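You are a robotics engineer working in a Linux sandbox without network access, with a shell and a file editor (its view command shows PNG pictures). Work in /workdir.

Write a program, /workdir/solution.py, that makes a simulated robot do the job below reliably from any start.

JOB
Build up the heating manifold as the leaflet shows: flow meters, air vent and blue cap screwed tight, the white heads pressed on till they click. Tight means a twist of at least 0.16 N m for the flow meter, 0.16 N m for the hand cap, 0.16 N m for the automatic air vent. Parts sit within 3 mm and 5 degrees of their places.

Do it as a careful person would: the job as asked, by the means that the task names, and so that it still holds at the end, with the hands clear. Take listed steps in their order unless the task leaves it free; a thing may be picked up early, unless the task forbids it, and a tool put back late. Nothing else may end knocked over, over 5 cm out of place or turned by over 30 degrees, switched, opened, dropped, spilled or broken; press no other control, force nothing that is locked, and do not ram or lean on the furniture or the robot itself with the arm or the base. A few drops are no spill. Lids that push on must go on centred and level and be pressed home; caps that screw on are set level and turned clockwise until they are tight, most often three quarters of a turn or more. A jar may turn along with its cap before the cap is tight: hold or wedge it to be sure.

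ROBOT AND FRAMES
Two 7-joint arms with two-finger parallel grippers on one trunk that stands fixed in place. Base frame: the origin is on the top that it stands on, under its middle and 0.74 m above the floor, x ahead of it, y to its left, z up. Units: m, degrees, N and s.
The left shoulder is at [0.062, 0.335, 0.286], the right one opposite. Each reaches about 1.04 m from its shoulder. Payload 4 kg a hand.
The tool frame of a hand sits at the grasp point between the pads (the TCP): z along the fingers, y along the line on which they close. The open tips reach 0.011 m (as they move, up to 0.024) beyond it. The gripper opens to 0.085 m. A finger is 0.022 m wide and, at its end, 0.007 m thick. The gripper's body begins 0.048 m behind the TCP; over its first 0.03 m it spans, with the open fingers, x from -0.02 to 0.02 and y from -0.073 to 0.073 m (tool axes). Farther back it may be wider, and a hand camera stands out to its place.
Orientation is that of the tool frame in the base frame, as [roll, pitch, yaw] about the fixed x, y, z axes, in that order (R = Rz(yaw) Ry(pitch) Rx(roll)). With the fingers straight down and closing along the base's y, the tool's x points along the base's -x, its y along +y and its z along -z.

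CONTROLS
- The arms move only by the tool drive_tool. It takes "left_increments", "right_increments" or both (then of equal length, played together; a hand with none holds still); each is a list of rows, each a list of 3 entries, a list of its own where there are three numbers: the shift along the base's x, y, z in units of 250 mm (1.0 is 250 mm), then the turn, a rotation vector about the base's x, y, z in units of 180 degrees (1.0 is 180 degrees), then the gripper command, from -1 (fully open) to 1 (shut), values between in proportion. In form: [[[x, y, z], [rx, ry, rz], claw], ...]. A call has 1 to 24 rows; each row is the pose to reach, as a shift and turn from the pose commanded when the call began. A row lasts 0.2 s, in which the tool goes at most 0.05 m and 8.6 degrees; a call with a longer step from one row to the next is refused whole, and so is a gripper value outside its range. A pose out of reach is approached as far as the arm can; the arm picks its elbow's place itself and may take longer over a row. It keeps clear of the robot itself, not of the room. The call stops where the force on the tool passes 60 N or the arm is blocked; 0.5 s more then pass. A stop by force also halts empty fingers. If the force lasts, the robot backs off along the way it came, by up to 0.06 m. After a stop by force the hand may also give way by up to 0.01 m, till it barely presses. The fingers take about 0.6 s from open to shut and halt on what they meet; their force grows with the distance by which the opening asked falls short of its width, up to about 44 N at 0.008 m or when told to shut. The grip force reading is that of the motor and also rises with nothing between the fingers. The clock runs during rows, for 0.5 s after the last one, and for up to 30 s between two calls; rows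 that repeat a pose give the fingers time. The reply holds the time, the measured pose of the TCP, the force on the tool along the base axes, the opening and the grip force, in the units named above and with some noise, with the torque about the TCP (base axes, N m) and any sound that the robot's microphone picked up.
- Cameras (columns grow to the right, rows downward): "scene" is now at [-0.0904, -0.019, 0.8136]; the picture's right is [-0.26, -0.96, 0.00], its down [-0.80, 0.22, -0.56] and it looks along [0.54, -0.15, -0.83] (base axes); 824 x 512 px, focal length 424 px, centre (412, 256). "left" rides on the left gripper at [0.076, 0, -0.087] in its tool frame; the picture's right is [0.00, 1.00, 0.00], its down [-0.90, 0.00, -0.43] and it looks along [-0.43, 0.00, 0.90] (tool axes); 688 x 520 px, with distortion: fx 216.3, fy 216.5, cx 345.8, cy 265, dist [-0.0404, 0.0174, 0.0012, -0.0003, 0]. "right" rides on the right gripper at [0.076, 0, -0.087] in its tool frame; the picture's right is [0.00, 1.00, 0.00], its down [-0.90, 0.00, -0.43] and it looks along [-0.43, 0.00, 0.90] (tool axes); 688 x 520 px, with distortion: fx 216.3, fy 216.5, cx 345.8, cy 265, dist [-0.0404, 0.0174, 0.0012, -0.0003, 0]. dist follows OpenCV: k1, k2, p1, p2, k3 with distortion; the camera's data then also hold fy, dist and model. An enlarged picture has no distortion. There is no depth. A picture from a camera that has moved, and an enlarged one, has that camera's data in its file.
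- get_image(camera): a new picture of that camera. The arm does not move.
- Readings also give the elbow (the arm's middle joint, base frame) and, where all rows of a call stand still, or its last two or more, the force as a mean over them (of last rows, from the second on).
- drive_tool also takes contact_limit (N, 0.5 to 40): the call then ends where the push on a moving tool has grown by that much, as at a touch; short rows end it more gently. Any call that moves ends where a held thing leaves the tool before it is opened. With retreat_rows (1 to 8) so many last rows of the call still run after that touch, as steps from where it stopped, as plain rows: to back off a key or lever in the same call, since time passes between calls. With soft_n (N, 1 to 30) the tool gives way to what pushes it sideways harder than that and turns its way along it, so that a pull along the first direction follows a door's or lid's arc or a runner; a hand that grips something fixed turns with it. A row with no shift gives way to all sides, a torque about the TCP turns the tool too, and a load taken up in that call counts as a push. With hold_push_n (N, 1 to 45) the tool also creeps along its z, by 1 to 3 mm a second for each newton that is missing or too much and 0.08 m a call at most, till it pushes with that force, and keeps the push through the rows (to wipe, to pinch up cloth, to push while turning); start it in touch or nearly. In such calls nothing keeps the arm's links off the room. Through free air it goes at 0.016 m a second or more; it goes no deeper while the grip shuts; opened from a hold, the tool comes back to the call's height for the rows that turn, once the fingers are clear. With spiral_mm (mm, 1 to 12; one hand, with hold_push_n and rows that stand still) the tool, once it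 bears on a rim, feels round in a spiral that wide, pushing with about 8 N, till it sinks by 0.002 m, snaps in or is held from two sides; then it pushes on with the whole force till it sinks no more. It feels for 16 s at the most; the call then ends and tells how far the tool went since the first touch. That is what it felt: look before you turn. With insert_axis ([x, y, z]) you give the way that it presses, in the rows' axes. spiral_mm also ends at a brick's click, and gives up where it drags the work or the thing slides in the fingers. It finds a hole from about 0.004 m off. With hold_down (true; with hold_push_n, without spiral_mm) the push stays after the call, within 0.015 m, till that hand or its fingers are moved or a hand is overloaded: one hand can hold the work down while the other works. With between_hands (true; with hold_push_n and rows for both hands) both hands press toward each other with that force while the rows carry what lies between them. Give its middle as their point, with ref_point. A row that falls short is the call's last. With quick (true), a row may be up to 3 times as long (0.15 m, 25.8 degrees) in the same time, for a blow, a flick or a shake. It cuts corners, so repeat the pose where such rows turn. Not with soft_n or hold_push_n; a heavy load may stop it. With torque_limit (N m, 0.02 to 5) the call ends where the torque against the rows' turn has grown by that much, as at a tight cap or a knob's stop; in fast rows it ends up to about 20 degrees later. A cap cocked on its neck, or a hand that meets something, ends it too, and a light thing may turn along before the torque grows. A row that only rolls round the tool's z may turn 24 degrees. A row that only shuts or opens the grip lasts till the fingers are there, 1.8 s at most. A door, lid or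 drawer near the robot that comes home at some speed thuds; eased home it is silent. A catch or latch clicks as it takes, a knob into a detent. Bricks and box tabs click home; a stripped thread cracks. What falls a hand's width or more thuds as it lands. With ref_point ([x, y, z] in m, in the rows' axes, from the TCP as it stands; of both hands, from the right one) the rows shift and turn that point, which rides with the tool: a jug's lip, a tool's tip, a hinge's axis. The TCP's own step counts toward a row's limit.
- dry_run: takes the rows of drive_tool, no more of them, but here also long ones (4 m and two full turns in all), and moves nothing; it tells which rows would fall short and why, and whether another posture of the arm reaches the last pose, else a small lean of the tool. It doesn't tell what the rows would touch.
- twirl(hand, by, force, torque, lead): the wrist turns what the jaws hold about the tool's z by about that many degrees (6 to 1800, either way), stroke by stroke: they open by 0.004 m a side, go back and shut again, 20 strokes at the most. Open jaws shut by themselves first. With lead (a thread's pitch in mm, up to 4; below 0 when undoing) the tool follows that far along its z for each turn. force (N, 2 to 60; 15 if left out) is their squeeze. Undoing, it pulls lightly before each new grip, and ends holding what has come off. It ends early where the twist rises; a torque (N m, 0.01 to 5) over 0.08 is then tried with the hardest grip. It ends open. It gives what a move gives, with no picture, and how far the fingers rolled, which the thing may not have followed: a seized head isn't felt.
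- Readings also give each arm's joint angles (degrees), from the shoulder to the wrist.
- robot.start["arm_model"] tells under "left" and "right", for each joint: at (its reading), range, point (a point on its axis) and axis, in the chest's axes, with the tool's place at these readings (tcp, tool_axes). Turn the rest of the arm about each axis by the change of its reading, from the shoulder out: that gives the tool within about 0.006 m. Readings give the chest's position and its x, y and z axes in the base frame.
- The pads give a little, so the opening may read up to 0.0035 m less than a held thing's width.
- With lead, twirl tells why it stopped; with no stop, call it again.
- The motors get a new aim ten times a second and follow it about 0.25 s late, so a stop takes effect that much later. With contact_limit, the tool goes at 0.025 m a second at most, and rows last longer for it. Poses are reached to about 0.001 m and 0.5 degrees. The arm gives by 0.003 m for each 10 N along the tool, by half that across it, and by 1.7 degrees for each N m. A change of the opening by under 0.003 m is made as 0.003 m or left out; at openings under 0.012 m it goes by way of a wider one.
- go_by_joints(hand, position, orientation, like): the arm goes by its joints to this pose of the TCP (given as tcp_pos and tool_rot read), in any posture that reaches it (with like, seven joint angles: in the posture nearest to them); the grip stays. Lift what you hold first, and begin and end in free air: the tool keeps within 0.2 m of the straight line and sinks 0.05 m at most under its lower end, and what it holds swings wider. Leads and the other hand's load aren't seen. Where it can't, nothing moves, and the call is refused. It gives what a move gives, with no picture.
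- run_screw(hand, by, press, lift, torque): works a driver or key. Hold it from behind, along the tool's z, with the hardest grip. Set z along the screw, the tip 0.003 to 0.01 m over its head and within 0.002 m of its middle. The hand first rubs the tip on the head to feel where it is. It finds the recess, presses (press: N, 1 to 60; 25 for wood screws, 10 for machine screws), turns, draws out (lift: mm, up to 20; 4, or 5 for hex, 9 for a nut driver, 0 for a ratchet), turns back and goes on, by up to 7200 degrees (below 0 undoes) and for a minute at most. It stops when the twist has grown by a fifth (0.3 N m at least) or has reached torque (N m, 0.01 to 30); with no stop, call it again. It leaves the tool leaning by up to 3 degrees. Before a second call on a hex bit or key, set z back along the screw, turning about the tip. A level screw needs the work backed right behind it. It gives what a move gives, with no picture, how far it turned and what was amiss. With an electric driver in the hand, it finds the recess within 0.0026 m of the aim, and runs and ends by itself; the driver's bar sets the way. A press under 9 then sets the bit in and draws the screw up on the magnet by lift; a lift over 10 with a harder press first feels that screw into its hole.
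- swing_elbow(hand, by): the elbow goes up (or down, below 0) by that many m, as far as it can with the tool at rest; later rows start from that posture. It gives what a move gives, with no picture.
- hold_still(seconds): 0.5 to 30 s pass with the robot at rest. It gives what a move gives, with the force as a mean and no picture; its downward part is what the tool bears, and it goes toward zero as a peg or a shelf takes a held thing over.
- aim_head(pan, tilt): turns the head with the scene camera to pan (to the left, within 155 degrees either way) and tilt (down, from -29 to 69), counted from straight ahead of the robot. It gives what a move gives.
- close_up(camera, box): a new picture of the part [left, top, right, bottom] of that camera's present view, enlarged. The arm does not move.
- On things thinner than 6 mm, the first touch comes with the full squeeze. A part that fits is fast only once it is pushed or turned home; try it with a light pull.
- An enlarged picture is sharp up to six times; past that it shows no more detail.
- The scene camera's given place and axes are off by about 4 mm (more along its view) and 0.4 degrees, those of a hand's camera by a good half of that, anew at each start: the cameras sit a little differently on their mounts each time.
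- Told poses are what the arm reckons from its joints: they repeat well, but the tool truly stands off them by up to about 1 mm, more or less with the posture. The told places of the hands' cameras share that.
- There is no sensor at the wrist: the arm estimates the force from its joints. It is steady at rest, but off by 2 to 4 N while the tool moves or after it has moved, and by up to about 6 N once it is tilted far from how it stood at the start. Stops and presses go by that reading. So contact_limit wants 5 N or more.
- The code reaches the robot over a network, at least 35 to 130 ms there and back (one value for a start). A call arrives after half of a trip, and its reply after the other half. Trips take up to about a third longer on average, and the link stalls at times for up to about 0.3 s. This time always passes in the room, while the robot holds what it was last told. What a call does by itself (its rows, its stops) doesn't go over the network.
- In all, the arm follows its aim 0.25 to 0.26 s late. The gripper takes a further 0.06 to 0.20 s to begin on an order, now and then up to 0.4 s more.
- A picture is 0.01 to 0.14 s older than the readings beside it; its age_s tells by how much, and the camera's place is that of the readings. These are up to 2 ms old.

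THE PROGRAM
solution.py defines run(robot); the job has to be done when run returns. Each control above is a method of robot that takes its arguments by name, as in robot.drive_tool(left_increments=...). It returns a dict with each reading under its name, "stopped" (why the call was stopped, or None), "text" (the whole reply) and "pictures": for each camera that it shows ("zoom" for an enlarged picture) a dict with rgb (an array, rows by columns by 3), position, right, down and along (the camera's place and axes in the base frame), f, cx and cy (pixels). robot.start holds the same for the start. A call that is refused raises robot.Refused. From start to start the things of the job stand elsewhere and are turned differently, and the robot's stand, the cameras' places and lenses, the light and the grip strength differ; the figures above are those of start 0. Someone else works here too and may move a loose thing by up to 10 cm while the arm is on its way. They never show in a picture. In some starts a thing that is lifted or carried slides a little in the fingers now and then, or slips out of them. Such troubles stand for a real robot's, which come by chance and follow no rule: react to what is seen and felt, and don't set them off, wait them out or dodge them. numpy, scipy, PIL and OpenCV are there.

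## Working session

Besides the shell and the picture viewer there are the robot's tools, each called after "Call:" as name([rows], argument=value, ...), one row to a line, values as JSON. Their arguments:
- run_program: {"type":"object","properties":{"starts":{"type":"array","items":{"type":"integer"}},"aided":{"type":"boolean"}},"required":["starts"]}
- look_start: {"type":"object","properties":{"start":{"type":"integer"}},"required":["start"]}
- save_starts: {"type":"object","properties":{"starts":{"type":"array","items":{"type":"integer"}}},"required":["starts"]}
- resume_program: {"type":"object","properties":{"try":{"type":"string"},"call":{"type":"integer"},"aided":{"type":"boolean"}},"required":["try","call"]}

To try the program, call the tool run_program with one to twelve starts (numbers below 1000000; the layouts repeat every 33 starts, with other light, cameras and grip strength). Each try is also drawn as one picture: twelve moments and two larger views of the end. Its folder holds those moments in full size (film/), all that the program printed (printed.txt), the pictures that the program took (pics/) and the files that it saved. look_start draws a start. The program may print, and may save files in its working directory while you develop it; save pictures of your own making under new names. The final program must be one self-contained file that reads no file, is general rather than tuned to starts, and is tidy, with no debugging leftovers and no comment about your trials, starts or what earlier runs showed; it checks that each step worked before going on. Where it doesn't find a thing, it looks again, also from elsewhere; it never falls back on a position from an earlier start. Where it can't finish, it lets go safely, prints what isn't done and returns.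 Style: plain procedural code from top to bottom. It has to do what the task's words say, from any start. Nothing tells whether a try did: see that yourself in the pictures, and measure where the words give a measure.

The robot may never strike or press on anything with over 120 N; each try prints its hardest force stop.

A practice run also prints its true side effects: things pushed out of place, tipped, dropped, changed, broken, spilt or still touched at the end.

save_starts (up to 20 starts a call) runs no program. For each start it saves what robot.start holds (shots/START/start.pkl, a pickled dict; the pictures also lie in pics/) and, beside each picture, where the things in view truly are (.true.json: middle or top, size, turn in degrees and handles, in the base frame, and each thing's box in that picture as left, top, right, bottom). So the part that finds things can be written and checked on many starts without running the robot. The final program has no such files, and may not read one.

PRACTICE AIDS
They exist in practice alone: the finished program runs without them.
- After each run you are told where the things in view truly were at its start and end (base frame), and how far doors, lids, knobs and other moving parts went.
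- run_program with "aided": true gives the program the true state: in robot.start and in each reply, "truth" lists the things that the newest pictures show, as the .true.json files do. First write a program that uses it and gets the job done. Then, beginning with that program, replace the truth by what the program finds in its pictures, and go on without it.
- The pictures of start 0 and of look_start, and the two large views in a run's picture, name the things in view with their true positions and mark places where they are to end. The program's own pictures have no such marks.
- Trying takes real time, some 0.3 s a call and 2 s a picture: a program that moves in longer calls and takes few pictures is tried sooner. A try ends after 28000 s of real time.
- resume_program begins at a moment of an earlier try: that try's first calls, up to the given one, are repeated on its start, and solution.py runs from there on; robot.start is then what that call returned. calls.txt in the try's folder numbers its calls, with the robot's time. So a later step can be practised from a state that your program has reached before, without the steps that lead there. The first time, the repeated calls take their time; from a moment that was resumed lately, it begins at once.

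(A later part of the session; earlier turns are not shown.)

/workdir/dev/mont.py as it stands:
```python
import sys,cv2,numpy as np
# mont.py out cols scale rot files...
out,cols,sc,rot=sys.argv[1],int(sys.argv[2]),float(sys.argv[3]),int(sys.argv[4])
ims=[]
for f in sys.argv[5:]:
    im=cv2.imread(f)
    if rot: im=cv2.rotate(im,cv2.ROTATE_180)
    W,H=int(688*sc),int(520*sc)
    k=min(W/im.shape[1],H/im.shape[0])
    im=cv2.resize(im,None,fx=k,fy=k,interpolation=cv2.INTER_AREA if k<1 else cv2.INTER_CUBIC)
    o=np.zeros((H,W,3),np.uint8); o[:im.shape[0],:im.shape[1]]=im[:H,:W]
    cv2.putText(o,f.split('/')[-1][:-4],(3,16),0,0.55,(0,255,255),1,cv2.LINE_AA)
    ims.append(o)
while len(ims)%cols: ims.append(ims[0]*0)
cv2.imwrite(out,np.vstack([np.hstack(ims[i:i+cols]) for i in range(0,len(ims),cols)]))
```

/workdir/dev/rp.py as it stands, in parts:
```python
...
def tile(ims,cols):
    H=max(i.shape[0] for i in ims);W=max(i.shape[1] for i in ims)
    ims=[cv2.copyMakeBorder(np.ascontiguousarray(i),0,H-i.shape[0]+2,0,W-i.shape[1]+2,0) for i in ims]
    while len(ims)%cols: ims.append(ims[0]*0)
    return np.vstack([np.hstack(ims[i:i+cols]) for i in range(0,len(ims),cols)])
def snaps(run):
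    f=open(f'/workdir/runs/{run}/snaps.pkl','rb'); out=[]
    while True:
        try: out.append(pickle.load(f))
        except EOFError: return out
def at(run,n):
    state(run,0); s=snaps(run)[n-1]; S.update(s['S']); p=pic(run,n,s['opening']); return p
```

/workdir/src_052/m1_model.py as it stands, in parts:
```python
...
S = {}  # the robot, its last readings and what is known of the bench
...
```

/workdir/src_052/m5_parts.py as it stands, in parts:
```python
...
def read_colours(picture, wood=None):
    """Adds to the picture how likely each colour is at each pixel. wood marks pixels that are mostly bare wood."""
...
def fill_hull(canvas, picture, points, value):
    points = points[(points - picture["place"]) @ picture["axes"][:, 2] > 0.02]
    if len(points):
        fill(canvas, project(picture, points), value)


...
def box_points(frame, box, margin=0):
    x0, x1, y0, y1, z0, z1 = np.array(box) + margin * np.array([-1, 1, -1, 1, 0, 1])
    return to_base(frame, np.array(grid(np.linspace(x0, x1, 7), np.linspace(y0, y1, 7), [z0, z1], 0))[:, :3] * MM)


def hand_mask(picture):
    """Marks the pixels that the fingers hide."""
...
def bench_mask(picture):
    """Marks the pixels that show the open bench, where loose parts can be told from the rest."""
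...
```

```bash
cd /workdir; cat src/m3_plan.py; sed -n 316,340p src/m1_model.py
```

```text
# ---------------------------------------------------------------- choosing grips and places

STAND_OFF = 0.06


def width_of(kind):
    return 2 * KINDS[kind]["band"][2] * MM


def pad_places(kind, slant, tilts):
    """Places for the middle of the pads' tip edge on a part that is gripped at a slant to its axis.

    They lie in the plane of a pad: height along the part's axis and offset toward the hand. The pads stay
    above the bench while the part rests at the first of the tilts; at a second one, a short part may have
    to be let go just over it. Returns the places and a cost for each.
    """
    low, high, radius = KINDS[kind]["band"]
    along = -np.array([np.cos(np.radians(slant)), np.sin(np.radians(slant))])
    side = np.array([along[1], -along[0]])

    def rate(tips):
        line = np.stack([np.arange(low, high, 0.5), np.zeros(2 * (high - low))], 1) - tips[:, None]
        bearing = np.sum((np.abs(line @ side) < 9) & (line @ along < -1.5) & (line @ along > -30), 1) / 2
        offset = tips - [(low + high) / 2, 0]
        cost = (1 - bearing / min(high - low, 18)).clip(0) * 2 + 0.02 * np.abs(offset @ side) + 0.06 * np.abs(offset @ along - 10)
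        cost[bearing < 4] = np.inf
        for tilt, least in zip(tilts, (2, 2 if high - low > 17 else -1.5)):
            up = np.array([np.cos(np.radians(tilt)), np.sin(np.radians(tilt))])
            over_bench = tips @ up - 11 * abs(side @ up) + depth_below_base(kind, up[0]) / MM
            cost += np.where(over_bench < least, np.inf, 0.15 * np.maximum(0, 2 - over_bench))
        behind = np.maximum((tips - [height_of(kind) / MM, 0]) @ along, tips @ along) + radius * abs(along[1])
        return np.where(behind > 62, np.inf, cost)  # the part would touch the palm

    if slant == 0:
        tips = np.array([(KINDS[kind]["tips"] + less, 0.0) for less in (0, 2.5, 5)])
        return tips * MM, np.where(np.isinf(rate(tips)), np.inf, [0, 1, 2.5])
    tips = np.array([(h, v) for h in np.arange(low - 12, high + 12, 0.5) for v in np.arange(-16, 5, 0.5)])
    tips = tips[np.argmin(rate(tips))] + np.array([shift * side - less * along for less in (0, 2.5, 5, 7.5) for shift in (0, -5, 5)])
    return tips * MM, rate(tips)


def grip_candidates(part, set_down_tilt):
    """Costs, tool places and tool axes of grips across a part's band.

    With set_down_tilt they allow setting it down at that tilt; with None they come along its axis.
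    """
    kind, axis = part["kind"], part["axis"]
    tilt = angle_between(axis, Z)
    upper = unit(Z - axis * axis[2]) if 15 < tilt < 165 else across_axis(axis)[0]
    shut = hand_spheres(width_of(kind))
    found = []
    for slant in [0] if set_down_tilt is None else range(0, 181, 10):
        if abs(tilt - slant) > 61 or set_down_tilt is not None and abs(set_down_tilt - slant) > 71:
            continue
        tips, costs = pad_places(kind, slant, [tilt] + ([] if set_down_tilt is None else [set_down_tilt]))
        for outward in turn(axis, np.arange(0, 360, 12.0)) @ upper:
            along = -np.cos(np.radians(slant)) * axis - np.sin(np.radians(slant)) * outward
            closing = np.cross(axis, outward)
            if along[2] > -0.48 or abs(closing[2]) > 0.6:
                continue
            places = part["base"] + tips @ [axis, outward] - tip_reach(width_of(kind)) * along
            for rot in (tool_axes(closing, along), tool_axes(-closing, along))[:1 + (slant > 0)]:
                cost = costs + angle_between(along, -Z) / 60 + 3 * abs(closing[2])
                if set_down_tilt is not None:
                    up = np.cos(np.radians(set_down_tilt)) * axis + np.sin(np.radians(set_down_tilt)) * outward
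                    lowest = (places - part["base"]) @ up + np.min((shut[:, :3] @ rot.T @ up - shut[:, 3])[shut[:, 3] > 0])
                    cost = cost + (abs(set_down_tilt - slant) / 55) ** 2
                    cost[lowest + depth_below_base(kind, up @ axis) < 0.006] = np.inf
                found += [(c, p, rot) for c, p in zip(cost, places) if np.isfinite(c)]
    return found


def end_grip_candidates(part):
    """Costs, tool places and tool axes of grips on both ends of a lying part."""
    axis, width = part["axis"], height_of(part["kind"])
    pads = hand_spheres(width)
    pads, found = pads[pads[:, 3] == 0, :3], []
    stack = [cylinder for cylinder in KINDS[part["kind"]]["stack"] if cylinder[1] > cylinder[0]]
    depths = [9, 6, 3] + [depth for depth in (0, -3, -6, -9) if depth > 6 - min(stack[0][2], stack[-1][2])]  # past its axis
    for along in turn(axis, np.arange(-60, 61, 6.0)) @ unit(axis * axis[2] - Z):
        for rot in (tool_axes(axis, along), tool_axes(-axis, along)):
            for shift, _, depth, _ in grid([0, -4, 4, -7, 7], [0], depths, 0):
                place = middle(part) + rot @ [shift * MM, 0, depth * MM - tip_reach(width)]
                if (place + pads @ rot.T)[:, 2].min() > floor_height(middle(part)) + 0.002:
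                    found.append((angle_between(along, -Z) / 60 + (9 - depth) / 6 + (shift / 5) ** 2, place, rot))
    return found


def posture_cost(places, rots, offsets):
    """How awkward the arm stands at these poses and at the offsets from them; inf where it can't.

    Poses near one that it did not get to cost more. After any failure a random whim joins in,
    so that the next try goes about it in another way.
    """
    joints, room = inverse(np.vstack([places] + [places + o for o in offsets]), np.vstack([rots] * (1 + len(offsets))))
    joints, room = joints[:len(places)], room.reshape(-1, len(places)).min(0)
    cost = np.maximum(0, 25 - room) / 15 + np.abs(joints[:, 6]) / 300 + np.abs(np.sum(rots * S["whim"], (1, 2)))
    for place, rot in S["shunned"]:
        cost += 6 * ((np.linalg.norm(places - place, axis=1) < 0.08) & (np.sum(rots * rot, (1, 2)) > 2.75))
    return np.where((room > 3) & (forearm_clearance(joints) > 0.005), cost, np.inf)


def best_grip(part, set_down_tilt, obstacles, worst=14.0, by_ends=False):
    """The cheapest free grip on a resting part, or None."""
    found = sorted(end_grip_candidates(part) if by_ends else grip_candidates(part, set_down_tilt), key=lambda f: f[0])
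    costs, all_places, all_rots = (np.array([f[i] for f in found]) for i in range(3))
    width, best = (height_of if by_ends else width_of)(part["kind"]), None
    for first in range(0, len(costs), 150):
        if costs[first] > worst:
            break
        batch = slice(first, first + 150)
        margins = clearance(all_places[batch], all_rots[batch], hand_spheres(width + 0.002), obstacles, 0.008)
        keep = first + np.flatnonzero(margins > MM)
        if not len(keep):
            continue
        places, rots = all_places[keep], all_rots[keep]
        back = -STAND_OFF * rots[:, :, 2]
        cost = costs[keep] + posture_cost(places, rots, [back]) + np.maximum(0, 0.009 - margins[keep - first]) / 0.004
        for gap, penalty in ((0.007, 0.0), (0.004, 0.6), (0.002, 1.8)):
            live = np.flatnonzero(cost + penalty < worst)
            if not len(live):
                break
            spheres = hand_spheres(width + 2 * gap)
            margin = np.min([clearance((places + share * back)[live], rots[live], spheres, obstacles, 0.008)
                             for share in (0, 0.25, 0.6, 1)], 0)
            total = np.where(margin > MM, cost[live] + penalty + np.maximum(0, 0.009 - margin) / 0.003, np.inf)
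            i = np.argmin(total)
            if total[i] < worst:
                worst = total[i]
                best = dict(place=places[live[i]], rot=rots[live[i]], width=width, gap=gap, cost=worst,
                            margin=margin[i], set_down_tilt=set_down_tilt)
    return best


def choose_grip(part, obstacles):
    """A grip along the axis from above if there is a good one, else one for setting the part down in a better way."""
    tilt, lying = angle_between(part["axis"], Z), min(KINDS[part["kind"]]["rests"], key=lambda rest: abs(rest - 90))
    ways = [(0, None, False)] * (tilt < 15) + [(3.5, 0, False)] + [(6.5, lying, False)] * (tilt > 15) + [(9, lying, True)] * (75 < tilt < 105)
    best = None
    for extra, set_down_tilt, by_ends in ways:
        extra += 3 * part.get("moves", 0) * (set_down_tilt == lying)
        worst = best["cost"] - extra if best else 14.0
        grip = best_grip(part, set_down_tilt, obstacles, worst, by_ends) if worst > 0 else None
        best = dict(grip, cost=grip["cost"] + extra) if grip else best
    return best


def is_roomy(grip):
    return grip is not None and grip["margin"] > 0.002


def choose_drag(part):
    """A tool pose with the shut finger tips on top of a part, and a shift that draws it into the open; or None."""
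    obstacles, spheres, points = others(part), hand_spheres(0), part_points(part)
    top = part["base"] + part["axis"] * np.mean(KINDS[part["kind"]]["band"][:2]) * MM
    top[2] = points[:, 2].max()
    leans = [np.eye(3)] + [turn(turn(Z, way) @ X, lean) for lean in (8, 16, 24, 32) for way in range(0, 360, 20)]
    rots = np.array([lean @ downward(heading) for lean in leans for heading in range(0, 360, 15)])
    corners = np.array(grid([-0.011, 0.011], [-0.007, 0.007], [tip_reach(0)], 0))[:, :3] @ rots.transpose(0, 2, 1)
    weights = np.exp(-corners[..., 2:] / MM)
    places = top - np.sum(weights * corners, 1) / np.sum(weights, 1)  # the lowest spot of the tips meets the top
    if abs(part["axis"][2]) < 0.9:  # a round top may meet their middle as well
        places, rots = np.vstack([places, top - corners.mean(1)]), np.vstack([rots, rots])

    def tightness(shifts):
        margin = np.min([clearance(places + shift, rots, spheres, obstacles) for shift in shifts], 0)
        return np.where(margin > 0.002, np.maximum(0, 0.009 - margin) / 0.0015, np.inf)

    def way_in(start):
        return [start + share * (Z - rots[:, :, 2]) for share in (0, 0.01, 0.02)]

    def gap(shift):
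        return free_distance(points + shift + MM * Z, obstacles).min()

    cost = np.degrees(np.arccos(-rots[:, 2, 2].clip(-1, 1))) / 8 + posture_cost(places, rots, [0.03 * (Z - rots[:, :, 2])])
    keep = np.argsort(cost + tightness(way_in(0)))[:120]
    places, rots, cost, best = places[keep], rots[keep], cost[keep], (np.inf, None)
    for way in CIRCLE @ turn(Z, S["manifold"][1]).T[:2]:
        behind = -0.004 * way  # pressed ahead of its middle, the part would tip and stay behind
        tight = tightness(way_in(behind))
        for shift in np.outer(np.arange(0.025, 0.28, 0.025), way):
            x, y, _ = from_base("bench", top + shift)
            tight = np.maximum(tight, tightness([shift, shift - 0.0125 * way]))
            rubs = min(gap(shift), gap(shift - 0.0125 * way)) < min(gap(0), 0) - MM
            if rubs or np.isinf(tight.min()) or not (0.035 - BENCH_LENGTH < x < -0.035 and 0.035 < y < 0.45):
                break
            room = free_distance((top + shift) * [1, 1, 0] + np.outer([0.03, 0.06, 0.1], Z), obstacles).min()
            total = cost + tight + posture_cost(places + shift, rots, []) + np.maximum(0, 0.06 - room) / 0.003 + 15 * np.linalg.norm(shift)
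            best = min(best, (total.min(), (places[total.argmin()] + behind, rots[total.argmin()], shift)), key=lambda b: b[0])
    return best[1]


def in_tool(part, place, rot):
    return make_part(part["kind"], (part["base"] - place) @ rot, part["axis"] @ rot)


def in_base(held, place, rot):
    return make_part(held["kind"], place + rot @ held["base"], rot @ held["axis"])


def free_spots(near):
    """Roomy places on the bench, away from its edges, where the hand can come straight down; best first."""
    local = np.array([(x, y, 0.02) for x in np.arange(0.05 - BENCH_LENGTH, -0.08, 0.015) for y in np.arange(0.045, 0.33, 0.015)])
    spots = to_base("bench", local)
    room = np.min([free_distance(spots + [0, 0, rise], others()) for rise in (-0.012, 0.0, 0.04)], 0)
    reach = np.linalg.norm((spots - S["arm"]["point"][1])[:, :2], axis=1)
    cost = np.maximum(0, 0.065 - room) / 0.01 + np.linalg.norm(spots - near, axis=1) / 0.15
    cost += np.maximum(0, np.abs(reach - 0.48) - 0.1) / 0.05 + np.maximum(0, 0.08 - local[:, 1]) / 0.03
    chosen = []
    for i in np.argsort(cost):
        if room[i] > 0.03 and 0.29 < reach[i] < 0.68 and all(np.linalg.norm(spots[i] - c) > 0.04 for c in chosen):
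            chosen.append(spots[i])
    return chosen[:7]


def choose_set_down(held, tilt, near):
    """A tool pose that leaves the held part at rest at that tilt, so that it can be taken again in a better way."""
    kind = held["kind"]
    level = Y if abs(held["axis"][1]) < 0.5 else X
    in_hand = tool_axes(unit(level - held["axis"] * (held["axis"] @ level)), held["axis"])
    options = []
    for rank, spot in enumerate(free_spots(near)):
        for heading in np.arange(0, 360, 20.0):
            goal = resting(kind, spot, tilt, heading)
            for flip in (1, -1)[:1 + (tilt > 0)]:
                rot = tool_axes(flip * turn(Z, heading) @ Y, goal["axis"]) @ in_hand.T
                if rot[2, 2] < -0.25:
                    options.append(dict(place=goal["base"] - rot @ held["base"], rot=rot, part=goal, cost=0.25 * rank))
    if not options:
        return None
    places, rots = np.array([o["place"] for o in options]), np.array([o["rot"] for o in options])
    back, up = -STAND_OFF * rots[:, :, 2], STAND_OFF * Z
    spheres = hand_spheres(held["width"] + 0.016)
    margin = np.min([clearance(places + shift, rots, spheres, others(), 0.012) for shift in (0, back / 2, back, up / 2, up)], 0)
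    cost = np.array([o["cost"] for o in options]) + posture_cost(places, rots, [back, up])
    cost = np.where(margin > 0.003, cost + np.maximum(0, 0.012 - margin) / 0.004, np.inf)
    best, worst = None, np.inf
    for i in np.argsort(cost)[:25]:
        if not cost[i] < worst:
            break
        after = best_grip(options[i]["part"], None if tilt == 0 else 0, others(), 5.0)
        total = cost[i] + (max(0, after["cost"] - (1.0 if tilt == 0 else 2.5)) if after else 6)
        if total < worst:
            best, worst = options[i], total
    return best

    return make_part(kind, port(bar, number) + SEAT[kind] * MM * Z)


def steps_left():
    return [step for step in STEPS if step not in S["done"]]


def fitted_parts():
    """The parts fitted so far, but for the bushes, which vanish in their ports."""
    return [seated(*step) for step in STEPS if step in S["done"] and step[0] != "seat bush"]


def valves():
    along = turn(Z, S["manifold"][1]) @ X
    return [make_part("valve", to_base("manifold", [-0.122, BAR_Y[bar], PORT_TOP[bar] - 0.036]), along) for bar in BAR_Y]


def others(*parts):
    """All that stands in the way, but for the fixtures and for those parts."""
    return [p for p in S["loose"] if not any(p is part for part in parts)] + fitted_parts() + valves()
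```

```bash
cd /workdir; cat dev/rp.py dev/pic.sh dev/res.py dev/spy.py; cat src/m4_see.py; sed -n 1,70p src/m5_parts.py; ls runs | tail -20
```

```text
# replay helpers: load a run's picture (ordinal n) with the state at step k
import pickle,sys,time,glob,json,os,re
for m in sorted(glob.glob('/workdir/src/m[1-9]*.py')): exec(open(m).read())
np.set_printoptions(precision=2,suppress=True,linewidth=200)
def files(run): return sorted(glob.glob(f'/workdir/runs/{run}/pics/*_zoom.png'),key=lambda f:int(os.path.basename(f).split('_')[0]))
def state(run,k):
    S.clear(); S.update(pickle.load(open(f'/workdir/runs/{run}/state_{k:02d}.pkl','rb'))); S.setdefault('shunned',[]); S.setdefault('daring',0.0)
def pic(run,n,w=0.03):
    f=files(run)[n-1]; j=json.load(open(f[:-4]+'.json'))
    axes=np.array([j['right'],j['down'],j['along']]).T; rot=axes@CAMERA_AXES.T
    return settle_camera(dict(rgb=cv2.imread(f)[...,::-1].copy(),told_place=np.array(j['position']),told_axes=axes,f=j['f'],centre=np.array([j['cx'],j['cy']]),tool=(np.array(j['position'])-rot@CAMERA_PLACE,rot),opening=w))
PAL=np.array([(90,130,170),(255,255,255),(128,128,128),(0,0,0),(0,200,255),(0,0,255),(255,0,0)],np.float32)
def cmap(p): return np.uint8(np.tensordot(p['chances'],PAL,(0,0)))
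def tile(ims,cols):
    H=max(i.shape[0] for i in ims);W=max(i.shape[1] for i in ims)
    ims=[cv2.copyMakeBorder(np.ascontiguousarray(i),0,H-i.shape[0]+2,0,W-i.shape[1]+2,0) for i in ims]
    while len(ims)%cols: ims.append(ims[0]*0)
    return np.vstack([np.hstack(ims[i:i+cols]) for i in range(0,len(ims),cols)])
def snaps(run):
    f=open(f'/workdir/runs/{run}/snaps.pkl','rb'); out=[]
    while True:
        try: out.append(pickle.load(f))
        except EOFError: return out
def at(run,n):
    state(run,0); s=snaps(run)[n-1]; S.update(s['S']); p=pic(run,n,s['opening']); return p
#!/bin/bash
# pic.sh run cols scale n n n ... -> /tmp/m.png (n = ordinal of zoom picture as logged)
r=$1; c=$2; s=$3; shift 3; f=""
for n in "$@"; do f="$f $(ls -v /workdir/runs/$r/pics/*_zoom.png | sed -n ${n}p)"; done
python3 /workdir/dev/mont.py /tmp/m.png $c $s 0 $f

def resume(robot,run,k):
    S.update(_pickle.load(open('/workdir/runs/%s/state_%02d.pkl'%(run,k),'rb')))
    S.update(robot=_Robot(robot),reply=robot.start,npic=0)
    note(robot.start if 'right_tcp_pos' in robot.start else robot.hold_still(seconds=0.5))
    S.setdefault('shunned',[]); S.setdefault('click_due',False); S.setdefault('daring',0.0); S.setdefault('lens',dict(f=216.3,cx=345.8,cy=265))
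def go_on(last=17):
    try:
        for step in STEPS[len(S['done']):last]:
            do_step(*step)
            if step in STEPS[-2:]: check_work()
    except Failed as e: print('Stopped',e); empty_hand()
    straighten_arm(); log('end',len(S['done']))


# ---- development only: logging against the truth
import time as _time, pickle as _pickle, traceback as _tb, sys as _sys
np.set_printoptions(precision=1, suppress=True, linewidth=200)
_NAME={'automatic air vent':'air vent','dial thermometer':'thermometer'}
_L=open('log.txt','w'); _SN=open('snaps.pkl','wb')
def log(*a): print('%6.1f'%S['reply']['time'],*a,file=_L,flush=True)
def _truth(kind,P):
    c=[t for t in S.get('truth',[]) if _NAME.get(t['name'],t['name'])==kind]
    t=min(c,key=lambda t:np.linalg.norm(np.array(t['centre'])-P)) if c else None
    return t if t and np.linalg.norm(np.array(t['centre'])-P)<0.05 else None
def _err(part):
    t=_truth(part['kind'],middle(part))
    return '-' if t is None else 'truth-est %s tilt %d/%.0f'%((np.array(t['centre'])-middle(part))*1e3,t['tilt'],angle_between(part['axis'],Z))
def _state(): return {k:v for k,v in S.items() if k not in('robot','reply')}
class _Robot:
    def __init__(s,r): s.r=r; s.start=r.start; s.Refused=r.Refused; s.n=0
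    def __getattr__(s,name):
        def call(**kw):
            try: rep=getattr(s.r,name)(**kw)
            except s.r.Refused as e: s.n+=1; log('REFUSED',name,e); raise
            s.n+=1
            if name=='close_up':
                S['truth']=rep.get('truth',[]); S['npic']=S.get('npic',0)+1
                _pickle.dump(dict(n=S['npic'],S={k:v for k,v in _state().items() if k!='arm'},tool=tool_pose(),opening=opening(),by=[f.name for f in _tb.extract_stack()[-8:] if f.name!='g']),_SN); _SN.flush()
            else:
                extra=[l for l in rep['text'].split('\n') if not l.startswith(('time','left','right_','chest','head p','right joints','stopped','truth','stops so'))]
                opt={k:v for k,v in kw.items() if 'increments' not in k and k!='hand'}
                st=rep['stopped']
                if st and 'as much as was asked' in st: st='touch'
                if (st and (st!='touch' or 'V' in _FLAGS)) or extra or ('V' in _FLAGS and opt): log('   #%d'%s.n,name[:5],' '.join('%s=%s'%(k[:7],v) for k,v in opt.items()) if name!='go_by_joints' else '',(np.array(rep['right_tcp_pos'])*1e3),'F',rep['right_ft_force'],'w',rep['right_opening'],(st or '')[:90],extra or '')
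            return rep
        return call
_FLAGS='V'
def _wrap(name,after=None,before=None):
    f=globals()[name]
    def g(*a,**k):
        if before: before(*a,**k)
        r=f(*a,**k)
        if after: after(r,*a,**k)
        return r
    globals()[name]=g
def _desc(p): return '%s@%s t%.0f'%(p['kind'].split()[-1],(from_base('bench',middle(p))*1e3).round()[:2],angle_between(p['axis'],Z))
_wrap('look_closely',lambda r,p: log('look',_desc(p),'->',r and (_desc(r)+' m%.2f '%r['match']+_err(r)),'pic',S['npic']))
_wrap('survey',lambda r,*a: log('survey',len(S['loose']),'of',17-len(S['done'])-bool(S['held']),'pic',S['npic'],'; '.join(_desc(p) for p in S['loose'])))
_wrap('pick_up',lambda r,p,g,c: log('picked',r,'w',opening()),lambda p,g,c: log('grip then',g['set_down_tilt'],'w %.0f cost %.1f margin %.1f gap %.0f lean %.0f'%(g['width']*1e3,g['cost'],g['margin']*1e3,g['gap']*1e3,angle_between(g['rot'][:,2],-Z)),'call',S['robot'].n))
_wrap('manifold_stayed',lambda r: log('over port',r,'in hand',_err(in_base(S['held'],*tool_pose())),'pic',S['npic']))
_wrap('feel_top',lambda r,*a,**k: log('felt',a,np.array(r)*1e3))
_wrap('is_fast',lambda r: log('fast',r,'F',S['reply']['right_ft_force'],'base-port',(held_base()-port(*_STEP[1:]))*1e3))
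_wrap('push_in',lambda r,*a: log('pushed in',a[0],r,'base-port',(held_base()-port(*_STEP[1:]))*1e3))
_wrap('drag',None,lambda p,*a: log('drag',_desc(p)))
_wrap('make_room',None,lambda p: log('make room',_desc(p)))
_wrap('choose_drag',lambda r,p: log('  plan',r and ('lean %.0f shift %s'%(angle_between(r[1][:,2],-Z),r[2]*1e3))))
_wrap('set_down',lambda r,*a: log('set',_desc(r)))
_wrap('straighten_arm',None,lambda: log('straighten',S['reply']['right_joint angles']))
_wrap('find_manifold_again',lambda r: log('manifold again',S['manifold']))
_wrap('get_bearings',lambda r: log('mount',S['mount'].round(2).tolist(),'manifold',S['manifold'][0]*1e3,round(S['manifold'][1],2),'bench',S['bench'][0]*1e3,round(S['bench'][1],2)))
def _mp(r,bar,n,*a):
    t=_truth('heating manifold',S['manifold'][0]+[0.006,0,0.053])
    log('port',bar,n,'origin',S['manifold'][0]*1e3,t and 'truth-est %s'%((np.array(t['centre'])-to_base('manifold',[0.006,0,0.053]))*1e3))
_wrap('measure_port',_mp)
def _save(*step,**k):
    global _STEP; _STEP=step
    log('==',step,'call',S['robot'].n)
    if not k: _pickle.dump(_state(),open('state_%02d.pkl'%len(S['done']),'wb'))
_wrap('do_step',None,_save)
_wrap('doubtful_steps',lambda r: log('doubtful',r,'pic',S['npic']))
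_init=Failed.__init__
def _finit(self,*a): _init(self,*a); log('FAILED',*a,'call',S['robot'].n,'pic',S.get('npic'))
Failed.__init__=_finit
_run=run
def run(robot):
    S['reply']=robot.start
    _run(_Robot(robot)); log('end',len(S['done']),'cpu %.0f'%_time.process_time())

# ---------------------------------------------------------------- pictures

CAMERA_PLACE = np.array([0.0755, 0, -0.0864])  # in the tool frame, as told
CAMERA_AXES = np.array([[0, 1, 0], [-0.9026, 0, -0.4305], [-0.4305, 0, 0.9026]]).T


def camera_over(target, height, heading, aside=0.0):
    """The upright tool pose that has the camera at that height over the target, or beyond it by aside."""
    rot = downward(heading)
    return np.asarray(target) + height * Z + rot @ (aside * X - CAMERA_PLACE), rot


def snap(box):
    """An enlarged picture of that box of the hand camera's view."""
    picture = S["robot"].close_up(camera="right", box=[int(v) for v in box])["pictures"]["zoom"]
    axes = np.array([picture["right"], picture["down"], picture["along"]]).T
    return settle_camera(dict(rgb=picture["rgb"], told_place=np.array(picture["position"]), told_axes=axes, f=picture["f"],
                              centre=np.array([picture["cx"], picture["cy"]]), tool=tool_pose(), opening=opening()))


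def snap_points(points, margin=0.0):
    """An enlarged picture that holds those points and a margin around them."""
    place, rot = tool_pose()
    lens = S["lens"]
    seen = ((np.atleast_2d(points) - place) @ rot - CAMERA_PLACE) @ CAMERA_AXES
    depth = np.maximum(seen[:, 2:], 0.03)
    pixels = lens["f"] * seen[:, :2] / depth + [lens["cx"], lens["cy"]]
    pad = lens["f"] * margin / depth + 4
    low, high = (pixels - pad).min(0), (pixels + pad).max(0)
    width = np.clip(max(high[0] - low[0], (high[1] - low[1]) / 0.75), 116, 688) // 4 * 4
    size = np.array([width, width * 0.75])
    corner = np.clip((low + high - size) / 2, 0, np.array([688, 520]) - size).astype(int)
    return snap([*corner, *(corner + size)])


def settle_camera(picture):
    """Adds the camera's true place and axes. The mount holds its shift in mm and its turn in degrees."""
    axes, shift, swing = picture["told_axes"], S["mount"][:3], S["mount"][3:]
    picture["place"] = picture["told_place"] + axes @ shift * MM
    picture["axes"] = axes @ Rotation.from_rotvec(swing, degrees=True).as_matrix()
    return picture


def project(picture, points):
    seen = (points - picture["place"]) @ picture["axes"]
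    return picture["f"] * seen[..., :2] / np.maximum(seen[..., 2:], 0.01) + picture["centre"]


def unproject(picture, pixels, height):
    """The points at that height which lie behind those pixels."""
    rays = np.concatenate([(pixels - picture["centre"]) / picture["f"], np.ones(np.shape(pixels)[:-1] + (1,))], -1)
    rays = rays @ picture["axes"].T
    return picture["place"] + rays * (height - picture["place"][2]) / np.minimum(rays[..., 2:], -1e-3)


def sample(image, pixels):
    return map_coordinates(image, [pixels[..., 1], pixels[..., 0]], order=1, mode="nearest")


# ---------------------------------------------------------------- colours

# Lightness, redness and yellowness (differences of log RGB) relative to the bench's wood, and their spreads.
SHADES = [
    (WOOD, (0.0, 0.0, 0.0), (0.2, 0.025, 0.025)),
    (WOOD, (-0.45, 0.05, 0.01), (0.28, 0.06, 0.04)),
    (WHITE, (0.22, -0.13, -0.11), (0.22, 0.035, 0.03)),
    (GREY, (-0.25, -0.10, -0.09), (0.2, 0.04, 0.035)),
    (BLACK, (-0.92, -0.07, -0.1), (0.25, 0.05, 0.05)),
    (BRASS, (-0.4, 0.11, 0.48), (0.35, 0.09, 0.11)),
    (BRASS, (0.1, 0.0, 0.25), (0.35, 0.06, 0.09)),
    (RED, (-0.65, 0.75, -0.03), (0.3, 0.2, 0.06)),
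    (BLUE, (-0.5, -0.5, -0.62), (0.35, 0.13, 0.13)),
]
# How well a colour that is seen (columns) agrees with the one that is expected (rows).
# The last column weighs how much lighter the pixel is than its surroundings.
AGREEMENT = np.array([
    [0, 0, 0, 0, 0, 0, 0, 0],
    [-0.6, 1, 0.8, -0.3, -0.6, -0.3, -1, 0.8],
    [-0.5, 0.8, 1, 0.3, -0.6, -0.6, -1, -1.5],
    [-0.6, -1, 0.2, 0.6, -0.8, -0.8, -0.8, -2],
    [-0.7, 0, -0.2, -0.2, 1, -0.6, -1, 0],
    [-0.6, -0.3, -0.3, -0.3, -0.6, 1, -1, 0],
    [-0.8, -0.6, -0.4, -0.2, -1, -1, 1, 0],
    [0.3, 0.6, 0.8, 0.8, -0.6, -0.6, 0.8, -2.5],
], np.float32)


def shades_of(picture):
    red, green, blue = cv2.split(np.log(cv2.GaussianBlur(picture["rgb"].astype(np.float32), (0, 0), 0.8) + 10))
    return cv2.merge([(red + green + blue) / 3, red - green, green - blue])


def learn_wood(picture, mask):
    """Takes the usual shade of the marked pixels for that of the bench's wood."""
    S["wood"] = np.median(shades_of(picture)[mask], 0)


def read_colours(picture, wood=None):
    """Adds to the picture how likely each colour is at each pixel. wood marks pixels that are mostly bare wood."""
    shades = shades_of(picture)
    samples = np.zeros((0, 3)) if wood is None else shades[wood][::7]
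    samples = samples[np.abs(samples - S["wood"])[:, 1:].max(1) < 0.06]
    shades -= np.median(samples, 0) if len(samples) > 300 else S["wood"]
    chances = np.zeros((HOLLOW,) + shades.shape[:2], np.float32)
    for colour, mean, spread in SHADES:
        square = sum(((shades[..., i] - mean[i]) / spread[i]) ** 2 for i in range(3))
        chances[colour] += 1 / (float(np.prod(spread)) * (1 + square / 7) ** 5)
    picture["chances"], picture["shades"] = chances / chances.sum(0), shades
    return picture


def sharp_edges(shades, scale):
    """Edges that are sharper than a shadow's, as complex numbers: strength up to 1, twice the normal's angle."""
    def slopes(blur):
        smooth = cv2.GaussianBlur(shades * np.float32([1, 2.5, 2.5]), (0, 0), blur)
        gx, gy = cv2.Sobel(smooth, -1, 1, 0) / 8, cv2.Sobel(smooth, -1, 0, 1) / 8
        return np.sum((gx + 1j * gy) ** 2, -1), np.sqrt(np.sum(gx ** 2 + gy ** 2, -1))

    blur = max(0.5, 0.25 * scale)
    (direction, fine), (_, coarse) = slopes(blur), slopes(3 * blur + 1)
    step = np.maximum(fine - coarse, 0) * (2.5 * blur + 2)
    return direction / (np.abs(direction) + 1e-9) * step / (step + 0.08)


# ---------------------------------------------------------------- drawing what is expected

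CIRCLE = np.array([(np.cos(t), np.sin(t)) for t in np.radians(np.arange(0, 360, 15))])
051_start31
051_start32
052_start111
052_start127
052_start128
052_start129
052_start130
052_start131
053_start29
053_start30
054_start29
054_start31
055_start132
055_start133
055_start134
055_start139
055_start145
055_start148
055_start157
055_start159
```

```bash
cd /workdir; grep -n -A200 "air vent', 'red', 4) call" runs/055_start134/log.txt | grep -v '^ *[0-9.]* *#' | cut -c1-330 | head -50; cat runs/055_start134/printed.txt | head -30
```

```text
195: 969.8 == ('air vent', 'red', 4) call 370
196- 971.4 port red 4 origin [ 467.  -218.7    0. ] truth-est [ 1.  -0.3  0. ]
197- 975.0 look vent@[-154.  282.] t90 -> vent@[-154.  283.] t90 m0.74 - pic 77
198- 975.0 grip then 0 w 34 cost 6.6 margin 9.5 gap 7 lean 23 call 374
199- 984.3    #378 drive contact=12 [ 647.7 -215.5   30.8] F [0.9, 0.6, 1.9] w 0.0479  
200- 990.1 picked True w 0.0333
201- 990.1    #381 drive  [ 643.7 -224.8  114.6] F [-0.2, 1.4, 0.7] w 0.0 stopped in row 4 (right hand): the held thing left the tool; the commanded pose is now the 
202- 992.0 FAILED the air vent slipped out call 381 pic 78
203- 996.2 port red 4 origin [ 466.9 -218.4    0. ] truth-est [ 1.1 -0.6  0. ]
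204-1013.4 survey 8 of 8 pic 87 cap@[-65.  59.] t0; insert@[-461.   92.] t0; head@[-149.  167.] t90; head@[-299.  129.] t90; insert@[-211.  115.] t0; insert@[-36. 229.] t0; thermometer@[-34. 144.] t0; insert@[ -9. 365.] t139
205-1013.4 FAILED no air vent is to be found call 401 pic 87
206-1030.8 port red 4 origin [ 466.8 -218.6    0. ] truth-est [ 1.2 -0.4  0. ]
207-1076.2 survey 8 of 8 pic 104 insert@[-461.   92.] t0; cap@[-65.  58.] t0; vent@[ -2. 363.] t90; head@[-299.  129.] t90; head@[-149.  167.] t90; insert@[-36. 229.] t0; insert@[-211.  114.] t0; thermometer@[-33. 144.] t0
208-1092.1 look vent@[ -2. 363.] t90 -> None pic 105
209-1113.1 survey 8 of 8 pic 113 cap@[-65.  59.] t0; insert@[-461.   92.] t0; head@[-149.  167.] t90; head@[-299.  129.] t90; insert@[-36. 229.] t0; insert@[-211.  115.] t0; thermometer@[-34. 144.] t0; insert@[ -9. 366.] t139
210-1113.1 FAILED no air vent is to be found call 454 pic 113
211-1131.9 port red 4 origin [ 467.5 -218.6    0. ] truth-est [ 0.5 -0.4  0. ]
212-1147.7 survey 8 of 8 pic 122 head@[-149.  167.] t90; head@[-299.  129.] t90; cap@[-65.  59.] t0; insert@[-461.   92.] t0; insert@[-36. 230.] t0; insert@[-10. 366.] t139; insert@[-211.  115.] t0; thermometer@[-33. 145.] t0
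213-1147.7 FAILED no air vent is to be found call 473 pic 122
214-1165.3 port red 4 origin [ 467.6 -217.8    0. ] truth-est [ 0.4 -1.2  0. ]
215-1168.6 straighten [-35.0, 27.6, -76.2, 113.1, 30.3, 63.3, 105.6]
216-1170.6    #480 go_by  [ 500.2 -299.7  299.5] F [-0.2, 2.2, 0.0] w 0.0  
217-1195.2 survey 9 of 8 pic 131 head@[-149.  167.] t90; insert@[-211.  114.] t0; head@[-299.  129.] t90; insert@[-461.   91.] t0; cap@[-66.  59.] t0; insert@[-36. 229.] t0; thermometer@[-34. 144.] t0; insert@[-10. 366.] t139; insert@[-13. 382.] t139
218-1195.2 FAILED no air vent is to be found call 494 pic 131
219-1210.3 port red 4 origin [ 467.  -218.8    0. ] truth-est [ 1.  -0.2  0. ]
220-1227.1 survey 9 of 8 pic 140 insert@[-461.   92.] t0; insert@[-212.  115.] t0; cap@[-65.  59.] t0; head@[-150.  167.] t90; head@[-299.  128.] t90; thermometer@[-34. 144.] t0; insert@[-36. 230.] t0; insert@[-10. 366.] t139; insert@[-12. 382.] t139
221-1227.1 FAILED no air vent is to be found call 513 pic 140
222-1246.3 port red 4 origin [ 467.2 -218.4    0. ] truth-est [ 0.8 -0.6  0. ]
223-1262.8 survey 8 of 8 pic 149 cap@[-65.  59.] t0; head@[-150.  167.] t90; head@[-299.  129.] t90; insert@[-461.   92.] t0; insert@[-211.  114.] t0; insert@[-36. 230.] t0; thermometer@[-33. 145.] t0; insert@[-10. 364.] t139
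224-1262.8 FAILED no air vent is to be found call 532 pic 149
225-1278.5 port red 4 origin [ 467.3 -218.6    0. ] truth-est [ 0.7 -0.4  0. ]
226-1295.7 survey 8 of 8 pic 158 head@[-149.  167.] t90; insert@[-461.   92.] t0; insert@[-36. 230.] t0; cap@[-65.  59.] t0; insert@[-211.  115.] t0; head@[-299.  128.] t90; thermometer@[-34. 144.] t0; insert@[-10. 365.] t139
227-1295.7 FAILED no air vent is to be found call 551 pic 158
228-1317.7 port red 4 origin [ 467.1 -218.3    0. ] truth-est [ 0.9 -0.7  0. ]
229-1335.7 survey 8 of 8 pic 167 cap@[-65.  59.] t0; insert@[-461.   91.] t0; head@[-149.  167.] t90; head@[-298.  129.] t90; insert@[-211.  114.] t0; insert@[-36. 229.] t0; thermometer@[-33. 145.] t0; insert@[-10. 364.] t139
230-1335.7 FAILED no air vent is to be found call 570 pic 167
231-1352.0 port red 4 origin [ 466.5 -218.1    0. ] truth-est [ 1.5 -0.9  0. ]
232-1372.4 survey 8 of 8 pic 176 head@[-149.  167.] t90; head@[-299.  129.] t90; insert@[-461.   92.] t0; insert@[-211.  115.] t0; insert@[-36. 230.] t0; cap@[-65.  60.] t0; thermometer@[-33. 144.] t0; insert@[-10. 364.] t139
233-1372.4 FAILED no air vent is to be found call 589 pic 176
234-1372.4 FAILED it did not work in several tries call 589 pic 176
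235-1385.3 straighten [-88.0, -6.0, -47.5, 129.2, -5.4, 55.0, 103.7]
236-1386.5    #592 go_by  [ 500.6 -299.4  300.3] F [0.7, 0.7, 0.6] w 0.0  
237-1393.0 end 9 cpu 236
lock ring on red port 2: the lock ring slipped out
air vent on red port 4: the air vent slipped out
air vent on red port 4: no air vent is to be found
air vent on red port 4: no air vent is to be found
air vent on red port 4: no air vent is to be found
air vent on red port 4: no air vent is to be found
air vent on red port 4: no air vent is to be found
air vent on red port 4: no air vent is to be found
air vent on red port 4: no air vent is to be found
air vent on red port 4: no air vent is to be found
air vent on red port 4: no air vent is to be found
Stopped: it did not work in several tries
Not done: air vent on red port 4
Not done: valve insert on blue port 1
Not done: valve insert on blue port 2
Not done: valve insert on blue port 3
Not done: hand cap on blue port 2
Not done: actuator head on blue port 1
Not done: actuator head on blue port 3
Not done: thermometer on blue port 4
```

```bash
cd /workdir; dev/pic.sh 055_start134 3 0.6 81 82 83 98 99 105; python3 -c "
import cv2;print(cv2.imread('/tmp/m.png').shape)"
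```

```text
(624, 1236, 3)
```

View /tmp/m.png

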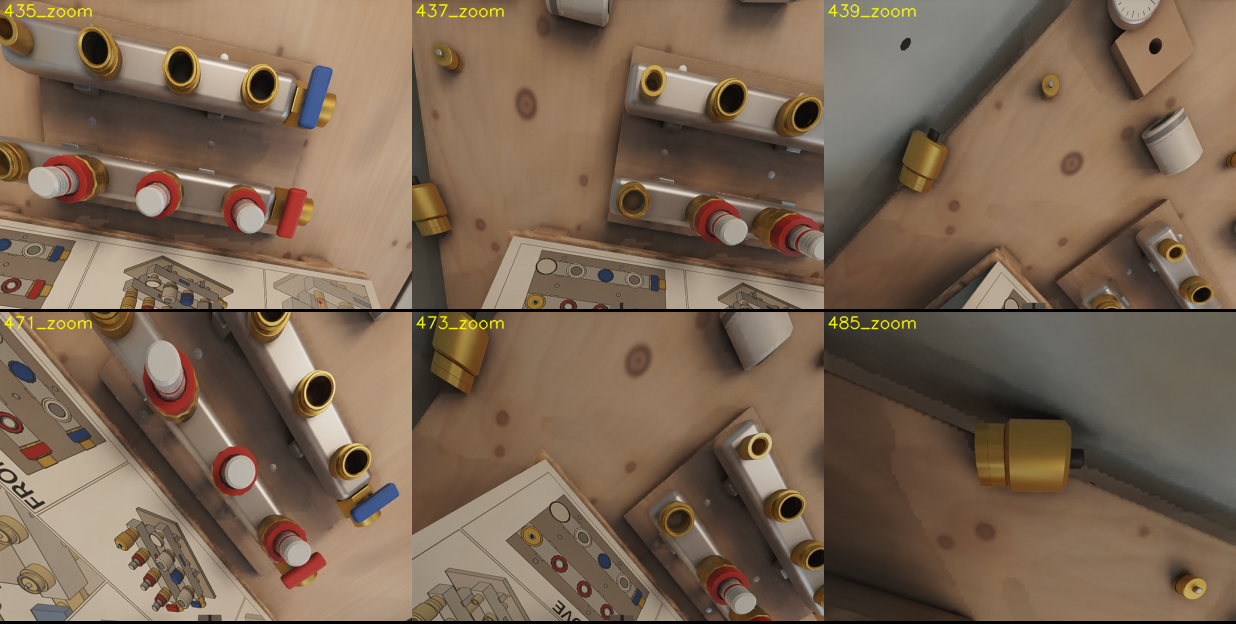

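```bash
cd /workdir; cat > /tmp/w.py <<'E'
exec(open('/workdir/dev/rp.py').read())
ims=[]
for run in ['055_start134','055_start132','055_start133','055_start139','055_start145','055_start148','055_start157','055_start159','051_start31','051_start32']:
    sn=snaps(run)
    ns=[s['n'] for s in sn if 'survey' in s['by']][:8]
    for n in ns[3:5]:
        p=at(run,n); m=bench_mask(p); read_colours(p,m)
        c=np.zeros(m.shape,np.uint8)
        fill_hull(c,p,box_points('bench',(20,20,0,480,10,50)),1)
        c=(c>0)&~hand_mask(p)
        if c.sum()>500:
            s=p['shades'][c]; print(run,n,c.sum(),'wall',np.median(s,0),'spread',np.percentile(s,90,0)-np.percentile(s,10,0),'wood',S['wood'])
        if n==ns[3]: ims.append(cv2.resize(p['rgb'][...,::-1],None,fx=.4,fy=.4))
cv2.imwrite('/tmp/m.png',tile(ims,5))
E
python3 /tmp/w.py; cat src/m6_find.py | sed -n 95,169p
```

```text
055_start134 10 14887 wall [ 0.04 -0.21 -0.19] spread [0.25 0.02 0.02] wood [4.79 0.2  0.21]
055_start134 11 9718 wall [ 0.04 -0.2  -0.18] spread [0.23 0.02 0.03] wood [4.79 0.2  0.21]
055_start132 10 16691 wall [ 0.13 -0.23 -0.18] spread [0.22 0.02 0.02] wood [4.75 0.15 0.11]
055_start132 11 11826 wall [ 0.16 -0.21 -0.17] spread [0.13 0.02 0.01] wood [4.75 0.15 0.11]
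055_start133 10 16851 wall [ 0.17 -0.21 -0.17] spread [0.3  0.02 0.02] wood [4.78 0.16 0.15]
055_start133 11 12016 wall [ 0.22 -0.21 -0.17] spread [0.38 0.02 0.02] wood [4.78 0.16 0.15]
055_start139 10 17013 wall [ 0.25 -0.24 -0.19] spread [0.19 0.02 0.02] wood [4.59 0.15 0.15]
055_start139 11 11944 wall [ 0.19 -0.23 -0.18] spread [0.19 0.03 0.02] wood [4.59 0.15 0.15]
055_start145 10 16438 wall [ 0.17 -0.21 -0.17] spread [0.16 0.02 0.02] wood [4.94 0.13 0.13]
055_start145 11 11470 wall [ 0.13 -0.21 -0.17] spread [0.47 0.02 0.02] wood [4.94 0.13 0.13]
055_start148 10 14491 wall [ 0.17 -0.21 -0.17] spread [0.18 0.02 0.02] wood [5.03 0.12 0.12]
055_start148 11 9494 wall [ 0.1  -0.2  -0.17] spread [0.1  0.02 0.01] wood [5.03 0.12 0.12]
055_start157 10 16675 wall [ 0.15 -0.22 -0.18] spread [0.16 0.02 0.01] wood [4.78 0.1  0.12]
055_start157 11 11555 wall [ 0.16 -0.22 -0.17] spread [0.11 0.03 0.01] wood [4.78 0.1  0.12]
055_start159 10 16774 wall [ 0.14 -0.23 -0.19] spread [0.19 0.02 0.02] wood [4.8  0.2  0.18]
055_start159 11 19201 wall [ 0.11 -0.22 -0.18] spread [0.14 0.03 0.02] wood [4.8  0.2  0.18]
051_start31 10 17187 wall [ 0.13 -0.25 -0.19] spread [0.26 0.03 0.02] wood [4.85 0.2  0.16]
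051_start31 11 11838 wall [ 0.15 -0.23 -0.18] spread [0.22 0.05 0.03] wood [4.85 0.2  0.16]
051_start32 10 16775 wall [ 0.09 -0.2  -0.17] spread [0.2  0.02 0.03] wood [5.01 0.17 0.15]
051_start32 11 11878 wall [ 0.12 -0.2  -0.17] spread [0.12 0.02 0.02] wood [5.01 0.17 0.15]
            if abs(np.hypot(x, y) - (BAR_Y["red"] - BAR_Y["blue"])) < 0.012:
                yaw = np.degrees(np.arctan2(-x, y))
                S["manifold"] = ((red + blue) / 2 * [1, 1, 0] + turn(Z, yaw) @ X * 0.099, yaw)
                best = max(best, (fit_manifold(picture, [0.003, 0.003, 1.5], 0.2), S["manifold"]), key=lambda b: b[0])
    S["manifold"] = best[1] or known
    return best[1] is not None


def centre_on_port(picture, bar, number, maybe=None):
    """Shifts the manifold till that port, with what is on it, fits a picture from straight above. True if it does.

    maybe is a kind of part that may be on it as well, seated or only just set on.
    """
    origin, yaw = S["manifold"]
    view = cut_out(picture, free_of_hand(picture), port(bar, number), 0.034)

    def shifted(change, heights):
        S["manifold"] = (origin + [change[0], change[1], 0], yaw)
        return port_parts(bar, number) + [make_part(maybe, port(bar, number) + height * MM * Z) for height in heights]

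    fits = [(*climb(lambda change: score([view], *shifted(change, heights)), np.zeros(2), [0.0016, 0.0016], 0.06), heights)
            for heights in [[]] + ([[SEAT[maybe]], [-2]] if maybe else [])]
    change, _, heights = max(fits, key=lambda fit: fit[1])
    colours, sharp = agreement([view], shifted(change, heights))
    return sharp > (0.2 if colours > 0.8 else 0.35)


# Straight edges in the bench's frame, in mm.
BENCH_EDGES = [
    ((-643, 0, 0), (-643, 450, 0)), ((0, 0, 0), (0, 450, 0)),  # front and back
    ((-643, 0, 0), (0, 0, 0)), ((-536, 361, 75), (-118, 361, 75)),  # right side, foot of the leaflet
    ((-97.5, 119, 18), (-97.5, 169, 18)), ((-47.5, 119, 18), (-47.5, 169, 18)),  # the block
    ((-97.5, 119, 18), (-47.5, 119, 18)), ((-97.5, 169, 18), (-47.5, 169, 18)),
]


def edge_support(picture, edges, origins, yaw):
    """For each origin of the bench, how many points of those edges lie on sharp edges of the picture."""
    total = np.zeros(len(origins))
    for ends in edges:
        points = np.linspace(*ends, 12 + int(np.linalg.norm(np.subtract(*ends)) / 15)) * MM
        pixels = project(picture, origins[:, None] + points @ turn(Z, yaw).T)
        tangent = np.gradient(pixels @ [1, 1j], axis=1)
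        total -= np.sum((sample(picture["edges"], pixels) * np.exp(-2j * np.angle(tangent))).real, 1)
    return total


def fit_bench(pictures):
    """Shifts and turns the bench till its edges fit the pictures. Returns their support."""
    origin, yaw = S["bench"]
    for picture in pictures:
        read_edges(picture)
    change, support = climb(lambda c: sum(edge_support(p, BENCH_EDGES, origin + [[c[0], c[1], 0]], yaw + c[2])[0] for p in pictures),
                            np.zeros(3), [0.003, 0.003, 0.4], 0.1)
    S["bench"] = (origin + [change[0], change[1], 0], yaw + change[2])
    return support


def read_edges(picture):
    edges = sharp_edges(shades_of(picture), 1.0) * ~hand_mask(picture)
    picture["edges"] = np.pad(gaussian_filter(edges, 0.8)[1:-1, 1:-1], 1)


def find_bench(picture):
    """Looks for the bench's edges around the manifold. True if they were found."""
    read_edges(picture)
    found = []
    for yaw in S["manifold"][1] + np.arange(-20, 20, 0.5):
        x, y = turn(Z, yaw)[:, :2].T
        origins = S["manifold"][0] - 0.26 * y + np.arange(0.18, 0.48, 0.0015)[:, None] * x
        origins = origins[edge_support(picture, BENCH_EDGES[:2], origins, yaw).argmax()] + np.arange(-0.04, 0.15, 0.0015)[:, None] * y
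        support = edge_support(picture, BENCH_EDGES, origins, yaw)
        found.append((support.max(), origins[support.argmax()], yaw))
    S["bench"] = max(found, key=lambda f: f[0])[1:]
    return fit_bench([picture]) > 50
```

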